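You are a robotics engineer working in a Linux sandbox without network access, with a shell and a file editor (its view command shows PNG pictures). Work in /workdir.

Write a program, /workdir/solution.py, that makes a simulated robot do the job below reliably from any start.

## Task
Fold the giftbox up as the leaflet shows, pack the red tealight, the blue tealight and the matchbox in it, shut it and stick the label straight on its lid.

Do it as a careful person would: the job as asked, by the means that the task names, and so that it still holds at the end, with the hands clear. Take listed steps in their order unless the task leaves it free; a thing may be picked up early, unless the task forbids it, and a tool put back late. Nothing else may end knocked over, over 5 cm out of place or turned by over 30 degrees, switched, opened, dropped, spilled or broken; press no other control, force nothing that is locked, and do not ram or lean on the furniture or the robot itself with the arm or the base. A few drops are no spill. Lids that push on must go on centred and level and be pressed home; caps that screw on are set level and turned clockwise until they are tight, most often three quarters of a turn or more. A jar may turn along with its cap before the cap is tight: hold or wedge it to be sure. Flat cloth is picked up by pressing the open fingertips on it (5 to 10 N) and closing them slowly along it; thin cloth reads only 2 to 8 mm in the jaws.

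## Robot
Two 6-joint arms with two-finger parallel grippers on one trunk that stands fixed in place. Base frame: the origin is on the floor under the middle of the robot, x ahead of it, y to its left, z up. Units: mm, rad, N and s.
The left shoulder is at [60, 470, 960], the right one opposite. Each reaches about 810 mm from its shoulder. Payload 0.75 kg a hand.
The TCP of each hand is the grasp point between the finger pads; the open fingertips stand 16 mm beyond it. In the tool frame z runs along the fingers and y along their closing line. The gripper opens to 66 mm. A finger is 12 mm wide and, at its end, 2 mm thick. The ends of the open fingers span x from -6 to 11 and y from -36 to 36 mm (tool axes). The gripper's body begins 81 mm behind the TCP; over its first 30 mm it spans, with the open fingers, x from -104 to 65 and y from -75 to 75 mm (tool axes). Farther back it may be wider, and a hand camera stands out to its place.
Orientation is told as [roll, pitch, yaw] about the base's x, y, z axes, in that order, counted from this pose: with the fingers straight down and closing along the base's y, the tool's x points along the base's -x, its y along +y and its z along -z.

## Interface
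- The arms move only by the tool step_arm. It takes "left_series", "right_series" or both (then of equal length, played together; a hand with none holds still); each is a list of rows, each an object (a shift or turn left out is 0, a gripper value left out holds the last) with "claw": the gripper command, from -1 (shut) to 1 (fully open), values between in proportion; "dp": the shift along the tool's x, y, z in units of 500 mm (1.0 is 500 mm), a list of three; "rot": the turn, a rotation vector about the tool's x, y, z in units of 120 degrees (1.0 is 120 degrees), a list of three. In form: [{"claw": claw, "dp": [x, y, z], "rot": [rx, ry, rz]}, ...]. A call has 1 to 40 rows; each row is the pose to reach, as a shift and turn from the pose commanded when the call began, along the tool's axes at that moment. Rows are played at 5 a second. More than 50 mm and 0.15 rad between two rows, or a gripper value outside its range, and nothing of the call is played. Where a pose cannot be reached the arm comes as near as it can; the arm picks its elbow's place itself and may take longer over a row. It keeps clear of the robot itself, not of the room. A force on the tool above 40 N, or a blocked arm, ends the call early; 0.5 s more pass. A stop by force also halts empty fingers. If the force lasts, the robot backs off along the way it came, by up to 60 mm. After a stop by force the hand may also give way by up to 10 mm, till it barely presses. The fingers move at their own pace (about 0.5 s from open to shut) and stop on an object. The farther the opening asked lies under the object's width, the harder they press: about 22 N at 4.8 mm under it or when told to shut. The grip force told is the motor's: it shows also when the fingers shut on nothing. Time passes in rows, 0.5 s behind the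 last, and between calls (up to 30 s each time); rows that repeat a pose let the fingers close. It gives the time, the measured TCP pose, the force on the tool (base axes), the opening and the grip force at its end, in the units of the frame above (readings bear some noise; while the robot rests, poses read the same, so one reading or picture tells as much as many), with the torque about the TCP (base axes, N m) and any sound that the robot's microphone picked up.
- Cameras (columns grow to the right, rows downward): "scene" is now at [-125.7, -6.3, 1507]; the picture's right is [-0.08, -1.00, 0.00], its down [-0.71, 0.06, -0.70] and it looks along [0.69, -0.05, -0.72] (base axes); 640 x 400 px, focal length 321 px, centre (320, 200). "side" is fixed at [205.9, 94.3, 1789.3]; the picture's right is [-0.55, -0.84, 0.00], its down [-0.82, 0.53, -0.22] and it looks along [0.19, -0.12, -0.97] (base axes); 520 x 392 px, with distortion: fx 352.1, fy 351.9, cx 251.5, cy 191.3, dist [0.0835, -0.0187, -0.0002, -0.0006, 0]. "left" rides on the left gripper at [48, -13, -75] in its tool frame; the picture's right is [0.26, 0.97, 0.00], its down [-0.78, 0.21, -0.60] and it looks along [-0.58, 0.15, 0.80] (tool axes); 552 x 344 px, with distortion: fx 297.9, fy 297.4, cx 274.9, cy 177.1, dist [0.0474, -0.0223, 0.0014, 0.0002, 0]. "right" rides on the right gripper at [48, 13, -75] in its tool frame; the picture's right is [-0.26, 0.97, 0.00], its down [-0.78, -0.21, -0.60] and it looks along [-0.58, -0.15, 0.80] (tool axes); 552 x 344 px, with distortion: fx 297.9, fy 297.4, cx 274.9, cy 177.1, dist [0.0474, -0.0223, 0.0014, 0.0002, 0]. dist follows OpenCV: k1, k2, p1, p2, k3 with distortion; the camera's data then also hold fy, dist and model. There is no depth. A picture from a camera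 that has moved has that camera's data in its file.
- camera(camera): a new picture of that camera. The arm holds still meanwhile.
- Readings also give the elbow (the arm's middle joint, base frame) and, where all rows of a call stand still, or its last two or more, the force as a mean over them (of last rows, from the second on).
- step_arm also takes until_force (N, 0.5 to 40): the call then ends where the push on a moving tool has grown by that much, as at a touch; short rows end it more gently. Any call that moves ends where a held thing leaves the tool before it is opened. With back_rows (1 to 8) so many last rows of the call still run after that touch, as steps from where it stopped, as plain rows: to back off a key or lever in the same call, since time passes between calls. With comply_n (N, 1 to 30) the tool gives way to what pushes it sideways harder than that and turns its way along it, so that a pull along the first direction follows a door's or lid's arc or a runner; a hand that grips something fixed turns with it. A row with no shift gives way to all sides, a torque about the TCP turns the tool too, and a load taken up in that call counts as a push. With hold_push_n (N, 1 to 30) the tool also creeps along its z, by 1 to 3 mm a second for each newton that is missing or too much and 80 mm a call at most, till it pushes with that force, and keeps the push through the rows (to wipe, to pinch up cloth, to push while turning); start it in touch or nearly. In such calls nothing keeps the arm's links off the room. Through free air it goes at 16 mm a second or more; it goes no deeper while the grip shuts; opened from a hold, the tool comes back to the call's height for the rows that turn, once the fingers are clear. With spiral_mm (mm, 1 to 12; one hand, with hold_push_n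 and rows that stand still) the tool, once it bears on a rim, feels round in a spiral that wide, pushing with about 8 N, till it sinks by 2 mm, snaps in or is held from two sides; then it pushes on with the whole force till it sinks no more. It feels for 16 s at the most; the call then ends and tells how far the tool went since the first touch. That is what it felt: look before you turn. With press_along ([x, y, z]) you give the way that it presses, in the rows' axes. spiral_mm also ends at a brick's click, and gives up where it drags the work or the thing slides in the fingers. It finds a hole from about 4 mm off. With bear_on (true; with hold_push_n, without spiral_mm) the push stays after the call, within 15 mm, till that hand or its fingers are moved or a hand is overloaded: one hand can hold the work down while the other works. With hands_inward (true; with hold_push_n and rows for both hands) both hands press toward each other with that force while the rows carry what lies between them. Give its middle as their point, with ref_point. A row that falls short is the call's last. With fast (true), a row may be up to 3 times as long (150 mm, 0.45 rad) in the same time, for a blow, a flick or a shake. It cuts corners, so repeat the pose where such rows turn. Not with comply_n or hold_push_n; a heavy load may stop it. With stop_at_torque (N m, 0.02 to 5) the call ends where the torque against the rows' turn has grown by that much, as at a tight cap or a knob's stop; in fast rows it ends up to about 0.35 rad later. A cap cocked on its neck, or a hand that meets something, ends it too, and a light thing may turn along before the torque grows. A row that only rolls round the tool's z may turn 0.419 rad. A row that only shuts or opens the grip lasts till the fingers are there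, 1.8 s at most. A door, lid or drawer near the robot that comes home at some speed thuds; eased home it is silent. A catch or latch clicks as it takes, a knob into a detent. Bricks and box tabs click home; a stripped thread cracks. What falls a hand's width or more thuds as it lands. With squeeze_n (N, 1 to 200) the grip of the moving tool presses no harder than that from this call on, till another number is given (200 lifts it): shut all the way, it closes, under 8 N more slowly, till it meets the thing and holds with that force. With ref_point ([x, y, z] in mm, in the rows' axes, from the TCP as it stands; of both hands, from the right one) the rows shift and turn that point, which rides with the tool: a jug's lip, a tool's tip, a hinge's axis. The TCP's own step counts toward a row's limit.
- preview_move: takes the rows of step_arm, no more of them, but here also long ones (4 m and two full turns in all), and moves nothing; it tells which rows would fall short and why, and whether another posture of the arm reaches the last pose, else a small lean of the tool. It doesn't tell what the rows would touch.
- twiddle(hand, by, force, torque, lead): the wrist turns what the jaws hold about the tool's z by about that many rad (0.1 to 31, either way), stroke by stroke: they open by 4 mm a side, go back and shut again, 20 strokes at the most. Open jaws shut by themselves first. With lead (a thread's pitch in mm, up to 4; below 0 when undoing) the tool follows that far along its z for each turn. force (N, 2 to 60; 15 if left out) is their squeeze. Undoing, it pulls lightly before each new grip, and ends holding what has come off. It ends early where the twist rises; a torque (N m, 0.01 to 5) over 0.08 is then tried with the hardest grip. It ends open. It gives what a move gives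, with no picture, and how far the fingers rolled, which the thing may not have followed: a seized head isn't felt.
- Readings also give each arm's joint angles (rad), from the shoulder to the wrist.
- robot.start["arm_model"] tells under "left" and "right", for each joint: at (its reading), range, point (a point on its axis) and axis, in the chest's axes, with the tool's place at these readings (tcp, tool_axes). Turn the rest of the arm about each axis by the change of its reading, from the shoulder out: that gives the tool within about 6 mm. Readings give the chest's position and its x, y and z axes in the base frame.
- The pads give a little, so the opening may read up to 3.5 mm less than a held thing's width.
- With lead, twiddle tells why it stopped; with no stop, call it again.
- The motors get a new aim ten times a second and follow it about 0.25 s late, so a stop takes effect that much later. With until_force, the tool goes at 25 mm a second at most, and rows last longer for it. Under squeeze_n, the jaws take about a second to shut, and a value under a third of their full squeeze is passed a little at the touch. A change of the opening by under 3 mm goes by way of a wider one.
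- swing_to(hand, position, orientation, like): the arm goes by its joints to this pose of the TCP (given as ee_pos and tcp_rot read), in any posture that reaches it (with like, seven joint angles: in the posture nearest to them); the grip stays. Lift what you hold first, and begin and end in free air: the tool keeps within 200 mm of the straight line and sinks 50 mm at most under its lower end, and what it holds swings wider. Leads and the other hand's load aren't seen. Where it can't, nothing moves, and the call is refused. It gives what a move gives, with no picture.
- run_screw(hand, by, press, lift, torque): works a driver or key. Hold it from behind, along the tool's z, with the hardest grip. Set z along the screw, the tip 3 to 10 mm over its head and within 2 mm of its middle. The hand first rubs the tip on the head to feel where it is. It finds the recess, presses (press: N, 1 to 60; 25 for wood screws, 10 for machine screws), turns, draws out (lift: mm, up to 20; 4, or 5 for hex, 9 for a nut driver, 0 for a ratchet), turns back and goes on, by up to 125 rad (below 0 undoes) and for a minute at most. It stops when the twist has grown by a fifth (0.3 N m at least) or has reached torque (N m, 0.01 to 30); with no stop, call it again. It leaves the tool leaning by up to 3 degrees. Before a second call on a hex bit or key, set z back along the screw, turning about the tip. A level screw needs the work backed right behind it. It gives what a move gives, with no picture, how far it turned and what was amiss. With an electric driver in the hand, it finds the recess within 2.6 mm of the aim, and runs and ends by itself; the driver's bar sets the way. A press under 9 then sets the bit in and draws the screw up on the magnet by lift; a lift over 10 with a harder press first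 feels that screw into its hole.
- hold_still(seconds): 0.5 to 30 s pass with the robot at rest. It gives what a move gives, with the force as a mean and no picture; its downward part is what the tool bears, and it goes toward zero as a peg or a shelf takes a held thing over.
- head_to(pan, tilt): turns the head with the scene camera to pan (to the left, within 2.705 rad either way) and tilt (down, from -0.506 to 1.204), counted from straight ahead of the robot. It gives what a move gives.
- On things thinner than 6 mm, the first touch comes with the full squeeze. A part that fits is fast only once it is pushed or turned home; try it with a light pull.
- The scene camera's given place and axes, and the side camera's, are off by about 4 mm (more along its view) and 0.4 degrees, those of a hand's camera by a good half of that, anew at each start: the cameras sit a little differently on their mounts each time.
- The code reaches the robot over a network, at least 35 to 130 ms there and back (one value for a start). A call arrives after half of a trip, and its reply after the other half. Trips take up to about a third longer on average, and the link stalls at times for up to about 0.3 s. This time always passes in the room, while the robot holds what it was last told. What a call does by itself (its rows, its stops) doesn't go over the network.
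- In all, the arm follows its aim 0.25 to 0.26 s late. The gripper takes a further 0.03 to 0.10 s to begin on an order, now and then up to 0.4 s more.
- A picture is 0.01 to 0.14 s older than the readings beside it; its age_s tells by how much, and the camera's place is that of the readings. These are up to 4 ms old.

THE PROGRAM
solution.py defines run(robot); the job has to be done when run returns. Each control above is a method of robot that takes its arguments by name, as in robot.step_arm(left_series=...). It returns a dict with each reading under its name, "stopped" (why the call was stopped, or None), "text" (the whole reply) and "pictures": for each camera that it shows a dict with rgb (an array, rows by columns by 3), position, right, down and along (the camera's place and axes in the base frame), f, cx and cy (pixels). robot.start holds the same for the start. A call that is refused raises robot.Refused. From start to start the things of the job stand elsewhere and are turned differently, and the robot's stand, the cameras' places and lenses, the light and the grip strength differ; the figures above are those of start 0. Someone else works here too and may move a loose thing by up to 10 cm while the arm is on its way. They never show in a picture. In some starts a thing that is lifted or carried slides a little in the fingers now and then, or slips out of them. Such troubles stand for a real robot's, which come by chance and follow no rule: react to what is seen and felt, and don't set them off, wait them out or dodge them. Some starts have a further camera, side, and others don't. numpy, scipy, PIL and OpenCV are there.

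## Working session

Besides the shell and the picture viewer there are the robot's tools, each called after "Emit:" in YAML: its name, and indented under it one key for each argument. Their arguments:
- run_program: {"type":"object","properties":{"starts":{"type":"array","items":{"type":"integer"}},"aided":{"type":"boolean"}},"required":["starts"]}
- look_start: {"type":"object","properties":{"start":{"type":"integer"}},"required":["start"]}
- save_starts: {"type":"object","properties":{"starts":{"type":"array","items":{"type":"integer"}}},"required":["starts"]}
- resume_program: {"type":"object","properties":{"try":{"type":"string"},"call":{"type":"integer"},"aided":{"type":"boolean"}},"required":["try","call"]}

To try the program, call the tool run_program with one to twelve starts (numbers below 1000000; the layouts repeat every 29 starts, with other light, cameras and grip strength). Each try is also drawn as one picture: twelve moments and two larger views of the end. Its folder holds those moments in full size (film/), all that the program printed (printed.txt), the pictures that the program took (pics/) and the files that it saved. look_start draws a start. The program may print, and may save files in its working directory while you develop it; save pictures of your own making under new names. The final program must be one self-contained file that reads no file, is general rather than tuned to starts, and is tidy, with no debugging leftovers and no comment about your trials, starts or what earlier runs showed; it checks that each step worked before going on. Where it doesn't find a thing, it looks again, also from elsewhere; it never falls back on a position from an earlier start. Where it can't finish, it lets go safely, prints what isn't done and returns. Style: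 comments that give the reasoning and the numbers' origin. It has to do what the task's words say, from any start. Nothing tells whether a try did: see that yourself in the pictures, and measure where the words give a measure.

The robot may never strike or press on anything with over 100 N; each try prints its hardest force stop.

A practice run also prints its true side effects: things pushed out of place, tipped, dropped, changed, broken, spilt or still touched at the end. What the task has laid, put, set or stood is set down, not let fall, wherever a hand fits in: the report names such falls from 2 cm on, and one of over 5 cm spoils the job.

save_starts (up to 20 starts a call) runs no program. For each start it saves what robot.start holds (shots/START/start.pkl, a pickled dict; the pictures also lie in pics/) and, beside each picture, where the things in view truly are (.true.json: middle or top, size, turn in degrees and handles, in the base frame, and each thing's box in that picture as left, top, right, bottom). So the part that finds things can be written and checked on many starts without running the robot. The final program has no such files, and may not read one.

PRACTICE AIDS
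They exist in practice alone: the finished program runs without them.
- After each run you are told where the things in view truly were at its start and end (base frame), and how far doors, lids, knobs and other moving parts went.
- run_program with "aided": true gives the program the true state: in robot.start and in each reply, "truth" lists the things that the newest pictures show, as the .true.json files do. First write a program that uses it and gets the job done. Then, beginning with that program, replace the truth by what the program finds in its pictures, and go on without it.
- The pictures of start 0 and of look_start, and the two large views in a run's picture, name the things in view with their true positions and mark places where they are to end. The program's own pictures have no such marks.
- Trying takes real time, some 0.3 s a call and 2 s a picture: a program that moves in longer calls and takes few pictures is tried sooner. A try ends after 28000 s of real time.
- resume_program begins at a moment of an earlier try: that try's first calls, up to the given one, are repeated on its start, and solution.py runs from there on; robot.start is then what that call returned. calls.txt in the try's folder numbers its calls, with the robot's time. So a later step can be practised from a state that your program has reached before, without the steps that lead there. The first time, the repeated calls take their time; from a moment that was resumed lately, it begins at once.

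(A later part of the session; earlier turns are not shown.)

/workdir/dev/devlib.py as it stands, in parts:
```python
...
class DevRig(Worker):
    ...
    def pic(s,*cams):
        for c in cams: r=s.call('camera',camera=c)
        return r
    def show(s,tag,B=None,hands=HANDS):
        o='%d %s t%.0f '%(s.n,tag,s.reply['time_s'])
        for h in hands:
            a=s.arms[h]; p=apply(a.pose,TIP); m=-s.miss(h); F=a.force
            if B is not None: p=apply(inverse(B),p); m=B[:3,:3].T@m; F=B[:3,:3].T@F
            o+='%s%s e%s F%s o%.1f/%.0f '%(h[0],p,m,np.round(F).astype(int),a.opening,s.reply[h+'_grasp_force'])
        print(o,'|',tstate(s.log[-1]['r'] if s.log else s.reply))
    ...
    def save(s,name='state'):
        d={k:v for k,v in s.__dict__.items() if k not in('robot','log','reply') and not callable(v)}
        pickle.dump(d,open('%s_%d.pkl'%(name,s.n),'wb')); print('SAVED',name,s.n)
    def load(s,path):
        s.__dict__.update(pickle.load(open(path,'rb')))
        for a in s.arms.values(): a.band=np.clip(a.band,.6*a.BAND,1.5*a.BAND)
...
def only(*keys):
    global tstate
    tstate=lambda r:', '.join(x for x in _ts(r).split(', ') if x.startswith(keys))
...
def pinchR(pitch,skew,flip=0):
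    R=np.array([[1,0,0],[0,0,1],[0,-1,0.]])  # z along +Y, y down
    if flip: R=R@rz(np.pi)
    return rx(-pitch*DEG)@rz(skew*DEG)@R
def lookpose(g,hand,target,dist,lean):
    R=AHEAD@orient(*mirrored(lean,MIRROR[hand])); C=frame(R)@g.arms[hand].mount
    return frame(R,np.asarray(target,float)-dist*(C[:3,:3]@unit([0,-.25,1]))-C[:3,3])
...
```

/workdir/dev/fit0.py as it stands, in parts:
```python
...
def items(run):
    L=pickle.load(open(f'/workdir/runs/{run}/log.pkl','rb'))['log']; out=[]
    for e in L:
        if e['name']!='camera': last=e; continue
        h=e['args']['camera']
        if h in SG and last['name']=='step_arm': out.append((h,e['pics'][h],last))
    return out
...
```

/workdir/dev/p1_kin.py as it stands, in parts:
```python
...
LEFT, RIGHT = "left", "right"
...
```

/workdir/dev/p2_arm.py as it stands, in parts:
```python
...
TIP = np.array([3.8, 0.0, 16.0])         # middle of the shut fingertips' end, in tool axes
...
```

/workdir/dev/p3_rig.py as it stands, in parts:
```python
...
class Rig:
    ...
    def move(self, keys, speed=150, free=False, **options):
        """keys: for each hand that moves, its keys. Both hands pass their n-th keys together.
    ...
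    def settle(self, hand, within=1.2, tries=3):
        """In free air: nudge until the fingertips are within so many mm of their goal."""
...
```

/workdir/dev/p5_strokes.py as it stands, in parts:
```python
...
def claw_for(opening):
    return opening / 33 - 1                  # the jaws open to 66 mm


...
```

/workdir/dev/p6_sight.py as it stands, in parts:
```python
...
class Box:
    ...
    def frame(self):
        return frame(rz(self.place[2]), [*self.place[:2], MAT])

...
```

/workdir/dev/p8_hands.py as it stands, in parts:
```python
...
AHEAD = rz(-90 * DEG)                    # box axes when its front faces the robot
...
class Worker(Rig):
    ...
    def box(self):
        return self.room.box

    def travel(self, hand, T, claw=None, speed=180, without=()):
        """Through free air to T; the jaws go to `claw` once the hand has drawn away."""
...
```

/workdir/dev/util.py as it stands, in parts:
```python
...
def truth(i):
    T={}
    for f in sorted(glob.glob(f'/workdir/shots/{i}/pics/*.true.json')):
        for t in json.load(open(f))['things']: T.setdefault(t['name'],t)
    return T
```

View /workdir/pics/a.png

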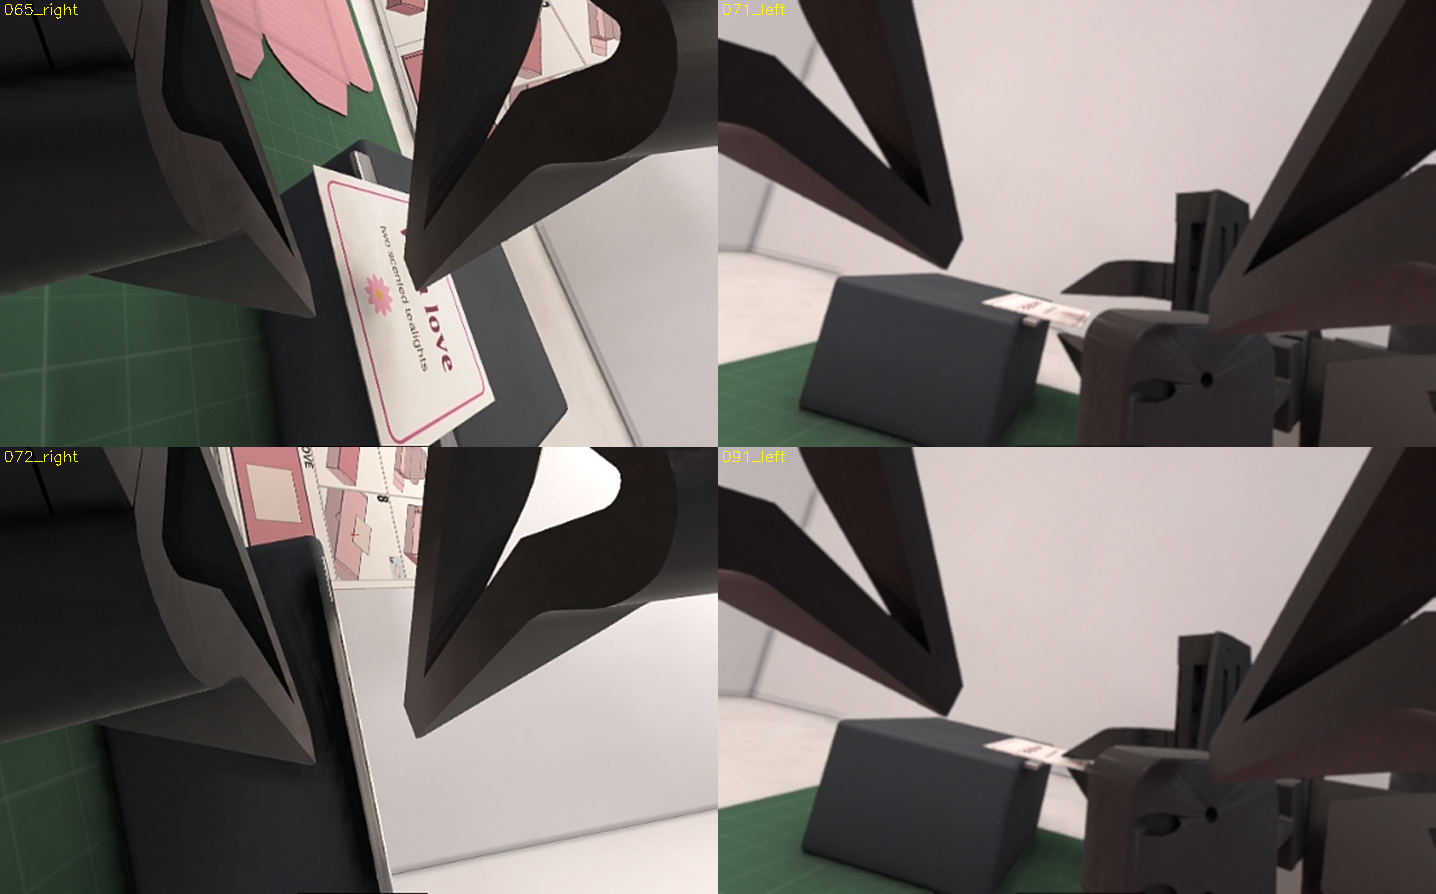

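```bash
cd /workdir; python3 - <<'E'
import json,pickle,glob
d=json.load(open('shots/13/pics/000_scene.true.json'))
print(type(d), list(d)[:10] if isinstance(d,dict) else '')
def walk(x):
    if isinstance(x,dict):
        if 'name' in x:
            if not x['name'].startswith('giftbox '): print(x)
        else:
            for k,v in x.items():
                if isinstance(v,(list,dict)): walk(v)
                else: print(k,v)
    elif isinstance(x,list):
        for v in x: walk(v)
walk(d)
import sys; sys.path.insert(0,'dev')
E
ls runs/059_start13 runs/057_start13 runs/057_start13/pics; cat runs/057_start13/printed.txt | tail -30; ls pics
```

```text
<class 'dict'> ['time_s', 'things']
time_s 0.0
{'name': 'giftbox', 'centre': [386.0, -19.0, 749.0], 'size': [231.0, 92.0, 2.0], 'yaw': -90.0, 'tilt': 0, 'foot_top_z': [748.0, 750.0], 'box': [275, 261, 360, 292]}
{'name': 'red tealight', 'centre': [321.0, 325.0, 759.0], 'size': [55.0, 55.0, 22.0], 'yaw': -3.0, 'tilt': 0, 'foot_top_z': [748.0, 770.0], 'box': [175, 289, 199, 312]}
{'name': 'blue tealight', 'centre': [585.0, 296.0, 759.0], 'size': [55.0, 55.0, 22.0], 'yaw': 100.0, 'tilt': 0, 'foot_top_z': [748.0, 770.0], 'box': [207, 218, 226, 234]}
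{'name': 'matchbox', 'centre': [468.0, 309.0, 756.0], 'size': [53.0, 36.0, 16.0], 'yaw': -104.0, 'tilt': 0, 'foot_top_z': [748.0, 764.0], 'box': [194, 248, 217, 264]}
{'name': 'label', 'centre': [441.0, -324.0, 823.0], 'size': [75.0, 62.0, 0.0], 'yaw': -90.0, 'tilt': 0, 'foot_top_z': [823.0, 824.0], 'box': [407, 231, 439, 249]}
runs/057_start13:
calls.txt
film
film.png
pics
printed.txt
solution.py
state_81.pkl
view_059.pkl
view_063.pkl
view_067.pkl
view_071.pkl
view_075.pkl
view_080.pkl
view_081.pkl

runs/057_start13/pics:
071_right.json
071_right.png
075_left.json
075_left.png
080_left.json
080_left.png
085_left.json
085_left.png
090_left.json
090_left.png
095_left.json
095_left.png
101_left.json
101_left.png
102_right.json
102_right.png

runs/059_start13:
calls.txt
film
film.png
pics
printed.txt
solution.py
state_58.pkl
state_62.pkl
view_055.pkl
view_056.pkl
view_058.pkl
view_061.pkl
view_062.pkl
56 pitch 60 t85 r[ -3.3 -16.6  11.6] e[-1.1  1.  -0. ] F[ -1   2 -10] o0.3/33  | 
label [442.0, -323.0, 832.0] yaw -91 tilt 0 size [75.0, 62.0, 0.0] z [823.0, 842.0]
58 pull t88 r[ -3.4 -16.5  11.8] e[-1.3  1.2  0.2] F[ 3 -1 -5] o0.3/33  | 
label [442.0, -323.0, 832.0] yaw -91 tilt 0 size [75.0, 62.0, 0.0] z [823.0, 842.0] [494.0, -323.0, 785.0]
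60 pitch 75 t90 r[ -3.4 -12.8  13.6] e[-1.2  1.6  0.6] F[-1 -3  0] o0.3/33  | 
label [442.0, -323.0, 833.0] yaw -91 tilt 0 size [75.0, 62.0, 0.0] z [823.0, 844.0]
62 pull t93 r[ -3.4 -13.2  13.6] e[-1.2  1.2  0.7] F[-6  8 -4] o0.3/33  | 
label [442.0, -323.0, 833.0] yaw -91 tilt 0 size [75.0, 62.0, 0.0] z [823.0, 844.0] [494.0, -324.0, 785.0]
64 pitch 90 t95 r[-3.2 -9.4 14.6] e[-1.   1.6  1.2] F[ 0 -4 -1] o0.3/33  | 
label [442.0, -323.0, 834.0] yaw -90 tilt 0 size [75.0, 62.0, 0.0] z [823.0, 844.0]
66 pull t98 r[-3.2 -9.3 14.6] e[-1.   1.6  1.2] F[-1 -1 -3] o0.3/33  | 
label [442.0, -323.0, 834.0] yaw -90 tilt 0 size [75.0, 62.0, 0.0] z [823.0, 844.0] [494.0, -324.0, 785.0]
68 pitch 105 t100 r[-3.2 -5.3 14.4] e[-1.   2.1  1.4] F[ 2 -4  0] o0.3/33  | 
label [442.0, -323.0, 834.0] yaw -90 tilt 0 size [75.0, 62.0, 0.0] z [823.0, 844.0]
70 pull t103 r[-3.  -5.5 14.3] e[-0.8  2.   1.3] F[-4  5 -1] o0.3/33  | 
label [441.0, -323.0, 834.0] yaw -90 tilt 0 size [75.0, 62.0, 0.0] z [823.0, 844.0] [493.0, -324.0, 785.0]
72 pitch 120 t105 r[-3.1 -1.7 13.4] e[-1.   2.5  1.8] F[ 2 -4  0] o0.3/33  | 
label [441.0, -323.0, 833.0] yaw -90 tilt 0 size [75.0, 62.0, 0.0] z [823.0, 842.0]
74 pull t108 r[-3.1 -1.8 13.5] e[-0.9  2.4  1.9] F[-3  2 -1] o0.3/33  | 
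label [441.0, -323.0, 833.0] yaw -90 tilt 0 size [75.0, 62.0, 0.0] z [823.0, 842.0] [493.0, -324.0, 785.0]
76 r 10 t109 r[-3.2 -0.6 14.4] e[-1.1 -1.4 -5.9] F[  3 -11  -7] o0.3/33  | 
label [442.0, -323.0, 834.0] yaw -90 tilt 1 size [75.0, 62.0, 0.0] z [824.0, 843.0] [494.0, -324.0, 786.0]
77 r 20 t111 r[-3.1  4.4 22.1] e[-1.  -1.4 -6.9] F[ 1 -9 -9] o0.4/34  | 
label [447.0, -324.0, 840.0] yaw -90 tilt 4 size [75.0, 62.0, 0.0] z [829.0, 851.0] [496.0, -324.0, 790.0]
78 r 35 t112 r[-3.2 13.6 34.1] e[-1.1  0.3 -7.8] F[  3  -8 -11] o0.3/33  | 
label [457.0, -324.0, 850.0] yaw -90 tilt 10 size [75.0, 62.0, 0.0] z [836.0, 863.0] [501.0, -324.0, 795.0]
79 r 50 t114 r[-1.4 22.1 44.5] e[  0.8   1.4 -10.4] F[  2  -6 -14] o0.4/33  | 
label [466.0, -325.0, 858.0] yaw -89 tilt 16 size [75.0, 62.0, 0.0] z [842.0, 873.0] [505.0, -325.0, 800.0]
SAVED state 81
a.png
b.png
m0.png
```

```bash
cd /workdir; ls runs/059_start13/pics runs/055_start13/pics runs/056_start13/pics runs/058_start13/pics | grep png | tr '\n' ' '; python3 - <<'E'
import cv2,glob,numpy as np
fs=sorted(glob.glob('runs/057_start13/pics/*left.png'))[:6]+sorted(glob.glob('runs/059_start13/pics/*left.png'))[-3:]
ims=[]
for f in fs:
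    im=cv2.imread(f)[::-1,::-1][150:300,150:370]; im=cv2.resize(im,None,fx=2.3,fy=2.3,interpolation=cv2.INTER_CUBIC); cv2.putText(im,f[5:8]+f[-13:-4],(3,15),0,.5,(0,255,255)); ims.append(im)
while len(ims)%3: ims.append(ims[0]*0)
cv2.imwrite('pics/a.png',np.vstack([np.hstack(ims[i:i+3]) for i in range(0,len(ims),3)]))
E
```

```text
062_left.png 063_right.png 065_left.png 068_left.png 069_right.png 071_left.png 073_left.png 075_left.png 078_left.png 079_right.png 080_scene.png 070_right.png 078_left.png 087_left.png 093_left.png 094_right.png 064_right.png 071_left.png 073_left.png 076_left.png 077_right.png 065_right.png 071_left.png 072_right.png 074_left.png 078_left.png 079_right.png 
```

View /workdir/pics/a.png

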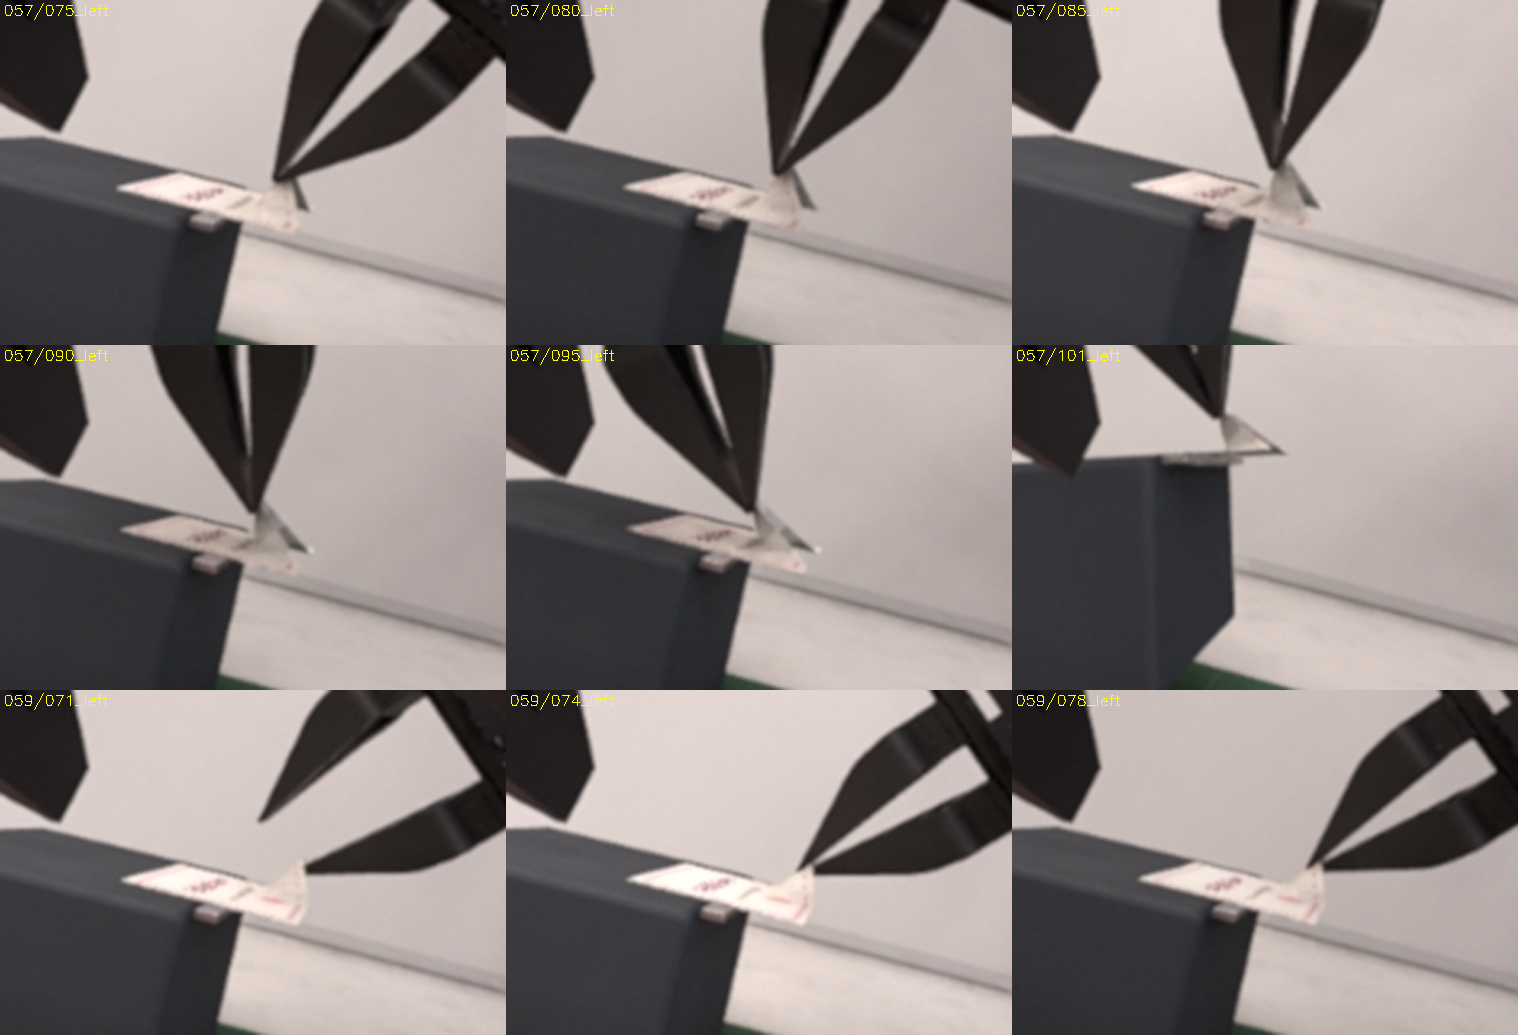

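```bash
cd /workdir/dev; cat > e43.py <<'E'
def run(robot):
    g=DevRig(robot); g.load('/workdir/runs/060_start13/state_56.pkl'); only('zz')
    off=g.box.place[:2]-[386.4,-19]
    L=frame(AHEAD,(441+off[0],-324+off[1],823)); a=g.arms[RIGHT]
    def K(y,z,o,p=8,k=-35,x=0,f=(0,0,0)):
        R=pinchR(p,k); return (L@frame(R,np.array([x,y,z])-R@TIP),claw_for(o),L[:3,:3]@np.array(f,float))
    def st(tag):
        g.show(tag,L,[RIGHT]); t=g.truth['label']; print('      ',t['centre'],t['foot_top_z'],g.truth.get('label feeder',{}).get('centre'))
    g.move({RIGHT:[K(-13.5,1,o) for o in(20,16,12,8,4,0,0,0,0,0,0,0,0,0,0,0)]},speed=20,squeeze_n=5); st('light')
    for y,z in((-20,1),(-26,1),(-13.5,1),(-13.5,7),(-13.5,1)):
        g.move({RIGHT:[K(y,z,0)]*4},speed=10); st('light %d %d'%(y,z))
    g.move({RIGHT:[K(-13.5,1,16)]*5},squeeze_n=200); st('open')
    g.move({RIGHT:[K(-6,0.5,12)]*3},speed=10); st('deep'); g.pic('left')
    g.move({RIGHT:[K(-6,0.5,o) for o in(8,4,0,0,0,0,0,0,0)]},speed=20); st('pinch'); g.pic('left')
    for y,z in((-14,.5),(-20,.5),(-9,.5),(-9,6),(-9,12),(-9,.5),(-9,-6),(-9,-12),(-9,.5),(-25,.5),(-40,.5)):
        g.move({RIGHT:[K(y,z,0)]*4},speed=10); st('deep %d %d'%(y,z))
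    g.pic('left','right')
    print(g.reply['text'])
    g.move({RIGHT:[K(-40,.5,30)]*5}); g.move({RIGHT:[K(-70,.5,30)]}); st('away'); g.pic('left')
    g.move({RIGHT:[K(-70,90,30,30,-25)]})
    for y in(-200,-110):
        T=lookpose(g,RIGHT,(775,y+60,900),200,(0,-55,0)); g.travel(RIGHT,T,1); g.pic('right')
E
./mk.sh e43.py; cat mk.sh; python3 -c "
import json
for t in json.load(open('/workdir/shots/13/pics/000_right.true.json'))['things']: print(t['name'],t['centre'])" | head -30
```

```text
#!/bin/bash
cd /workdir/dev; (echo "import os; os.environ[\"OMP_NUM_THREADS\"]=os.environ[\"OPENBLAS_NUM_THREADS\"]=\"1\""; cat p[0-9]*_*.py devlib.py $1) > ../solution.py; python3 -m py_compile ../solution.py
giftbox [386.0, -19.0, 749.0]
red tealight [321.0, 325.0, 759.0]Traceback (most recent call last):
  File "<string>", line 3, in <module>
    for t in json.load(open('/workdir/shots/13/pics/000_right.true.json'))['things']: print(t['name'],t['centre'])
                                                                                                      ~^^^^^^^^^^
KeyError: 'centre'
```

Emit:
resume_program:
  try: "060_start13"
  call: 56
  aided: true

```text
start 13: the program ran to its end; ended at 148 s after 32 calls; force stops 0; side effects: none; picture: runs/061_start13/film.png
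truly, at the start (base frame, mm): giftbox middle [386.0, -19.0, 749.0], turned -90.0 degrees; red tealight middle [321.0, 325.0, 759.0], turned -3.0 degrees; giftbox inside top [390.0, -19.0, 750.0], turned -90.0 degrees; blue tealight middle [585.0, 296.0, 759.0], turned 100.0 degrees; matchbox middle [468.0, 309.0, 756.0], turned -104.0 degrees; label middle [441.0, -324.0, 823.0], turned -90.0 degrees; giftbox front wall middle [317.0, -19.0, 749.0], turned to 0.0 degrees (shut 90.0, open 0.0); giftbox right front ear middle [319.0, -152.0, 749.0], turned to -0.0 degrees (shut 90.0, open 0.0); giftbox right outer wall middle [387.0, -159.0, 749.0], turned to 0.0 degrees (shut 90.0, open 0.0); giftbox left inner wall middle [386.0, 171.0, 749.0], turned to -0.0 degrees (shut 90.0, open 0.0); giftbox right wall top middle [387.0, -185.0, 749.0], turned to -0.0 degrees (shut 90.0, open 0.0); giftbox left wall top middle [386.0, 146.0, 749.0], turned to -0.0 degrees (shut 90.0, open 0.0); giftbox right inner wall middle [387.0, -210.0, 749.0], turned to -0.0 degrees (shut 90.0, open 0.0); giftbox left outer wall middle [386.0, 120.0, 749.0], turned to 0.0 degrees (shut 90.0, open 0.0); giftbox back wall middle [456.0, -19.0, 749.0], turned to -0.0 degrees (shut 90.0, open 0.0); giftbox right back ear middle [454.0, -152.0, 749.0], turned to 0.0 degrees (shut 90.0, open 0.0)
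truly, at the end (base frame, mm): giftbox middle [386.0, -19.0, 749.0], turned -90.0 degrees; red tealight middle [321.0, 325.0, 759.0], turned -3.0 degrees; giftbox inside top [390.0, -19.0, 750.0], turned -90.0 degrees; blue tealight middle [585.0, 296.0, 759.0], turned 100.0 degrees; matchbox middle [468.0, 309.0, 756.0], turned -104.0 degrees; label middle [412.0, -329.0, 823.0], turned -85.0 degrees; giftbox right outer wall middle [387.0, -159.0, 749.0], turned to -0.0 degrees (shut 90.0, open 0.0); giftbox right wall top middle [387.0, -184.0, 749.0], turned to 0.0 degrees (shut 90.0, open 0.0); giftbox right back ear middle [454.0, -152.0, 749.0], turned to 0.0 degrees (shut 90.0, open 0.0); giftbox right inner wall middle [387.0, -210.0, 749.0], turned to 0.0 degrees (shut 90.0, open 0.0); giftbox right front ear middle [319.0, -152.0, 749.0], turned to -0.0 degrees (shut 90.0, open 0.0); giftbox right lid wing middle [526.0, -143.0, 749.0], turned to 0.0 degrees (shut 90.0, open 0.0); giftbox back wall middle [456.0, -19.0, 749.0], turned to -0.0 degrees (shut 90.0, open 0.0); green project board middle [451.0, -19.0, 744.0], turned -90.0 degrees; giftbox front wall middle [317.0, -19.0, 749.0], turned to 0.0 degrees (shut 90.0, open 0.0); leaflet middle [783.0, -23.0, 873.0], turned -95.0 degrees
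truly, parts that move: giftbox front wall turns from 90 (shut) to 0 (open) degrees: 0 at the start, 0 to 0 on the way, 0 at the end; giftbox right front ear turns from 90 (shut) to 0 (open) degrees: -0 at the start, -0 to -0 on the way, -0 at the end; giftbox right outer wall turns from 90 (shut) to 0 (open) degrees: 0 at the start, 0 to 0 on the way, -0 at the end; giftbox left inner wall turns from 90 (shut) to 0 (open) degrees: -0 at the start, -0 to -0 on the way, -0 at the end; giftbox right wall top turns from 90 (shut) to 0 (open) degrees: -0 at the start, -0 to -0 on the way, 0 at the end; giftbox left wall top turns from 90 (shut) to 0 (open) degrees: -0 at the start, -0 to -0 on the way, -0 at the end; giftbox right inner wall turns from 90 (shut) to 0 (open) degrees: -0 at the start, -0 to -0 on the way, 0 at the end; giftbox left outer wall turns from 90 (shut) to 0 (open) degrees: 0 at the start, 0 to 0 on the way, 0 at the end
 3.7 -5.3 -2.5] F[  6 -13   3] o4.2/33  | 
       [429.0, -327.0, 823.0] [823.0, 824.0] [481.0, -325.0, 785.0]
71 deep -9 6 t119 r[  3.6 -13.    0. ] e[ 3.6 -4.  -6. ] F[ -3  -1 -12] o4.2/33  | 
       [430.0, -327.0, 825.0] [825.0, 826.0] [482.0, -325.0, 786.0]
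72 deep -9 12 t120 r[  3.6 -10.2   4.6] e[ 3.6 -1.2 -7.4] F[ -4   4 -17] o3.8/33  | 
       [433.0, -327.0, 830.0] [828.0, 831.0] [483.0, -325.0, 789.0]
73 deep -9 0 t123 r[  3.5 -13.9  -2.2] e[ 3.5 -4.9 -2.7] F[  7 -11   3] o4.2/33  | 
       [429.0, -327.0, 823.0] [823.0, 824.0] [481.0, -325.0, 785.0]
74 deep -9 -6 t125 r[  3.4 -13.6  -2.3] e[ 3.4 -4.6  3.7] F[  5 -15  10] o4.0/33  | 
       [429.0, -327.0, 823.0] [823.0, 824.0] [481.0, -325.0, 785.0]
75 deep -9 -12 t127 r[  3.4 -13.3  -2.2] e[ 3.4 -4.3  9.8] F[  6 -17  18] o3.9/33  | 
       [429.0, -327.0, 823.0] [823.0, 824.0] [481.0, -325.0, 785.0]
76 deep -9 0 t129 r[  3.6 -13.6  -2. ] e[ 3.6 -4.6 -2.5] F[-2 -4 -7] o4.1/33  | 
       [430.0, -327.0, 823.0] [823.0, 824.0] [481.0, -325.0, 785.0]
77 deep -25 0 t132 r[  4.8 -17.7  -1.9] e[ 4.8  7.3 -2.4] F[ -3  15 -12] o4.1/33  | 
       [426.0, -328.0, 823.0] [823.0, 824.0] [478.0, -325.0, 785.0]
78 deep -40 0 t135 r[  6.1 -32.   -2. ] e[ 6.1  8.  -2.5] F[ -2  15 -13] o4.1/33  | 
       [412.0, -329.0, 823.0] [823.0, 824.0] [464.0, -325.0, 785.0]
time_s: 134.8
left_ee_pos: [413.8, -138.5, 871.5]
left_tcp_rot: [-0.106, -1.075, -1.456]
left_contact_force: [0.0, -0.3, 0.1]
left_mean force: [-0.49, 0.27, 0.1]
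left_torque: [0.04, 0.02, 0.01]
left_opening: 65.8
left_grasp_force: 0.0
left_joint angles: [0.883, 0.974, 0.0, 0.984, 1.258, 0.632, -1.506]
left_elbow: [238.6, 254.9, 1078.7]
right_ee_pos: [399.2, -308.9, 825.0]
right_tcp_rot: [-1.47, 0.061, 0.977]
right_contact_force: [14.2, 1.8, -12.2]
right_mean force: [14.85, 2.17, -12.55]
right_torque: [-0.19, -0.17, 0.2]
right_opening: 4.1
right_grasp_force: 32.9
right_joint angles: [1.0, 0.763, 0.0, 2.129, -1.517, 1.48, 1.257]
right_elbow: [194.8, -260.5, 1135.7]
right joints allow a turn about the tool's z of: [1.745, -4.189]
chest position: [0.2, -0.0, 960.1]
chest axes: [[1.0, 0.0, -0.0004], [0.0, 1.0, 0.0001], [0.0004, -0.0001, 1.0]]
head pan, tilt: [0.0, 0.881]
82 away t137 r[  0.4 -68.    1.3] e[0.4 2.  0.8] F[-2  2 -5] o30.2/0  | 
       [412.0, -329.0, 823.0] [823.0, 824.0] [464.0, -325.0, 785.0]
   TEXT 87 right hand out of reach, approached as far as the arm can: row 10 (row 10: the arm would meet the other arm; short by 15.0 mm and 0.0 rad)
```

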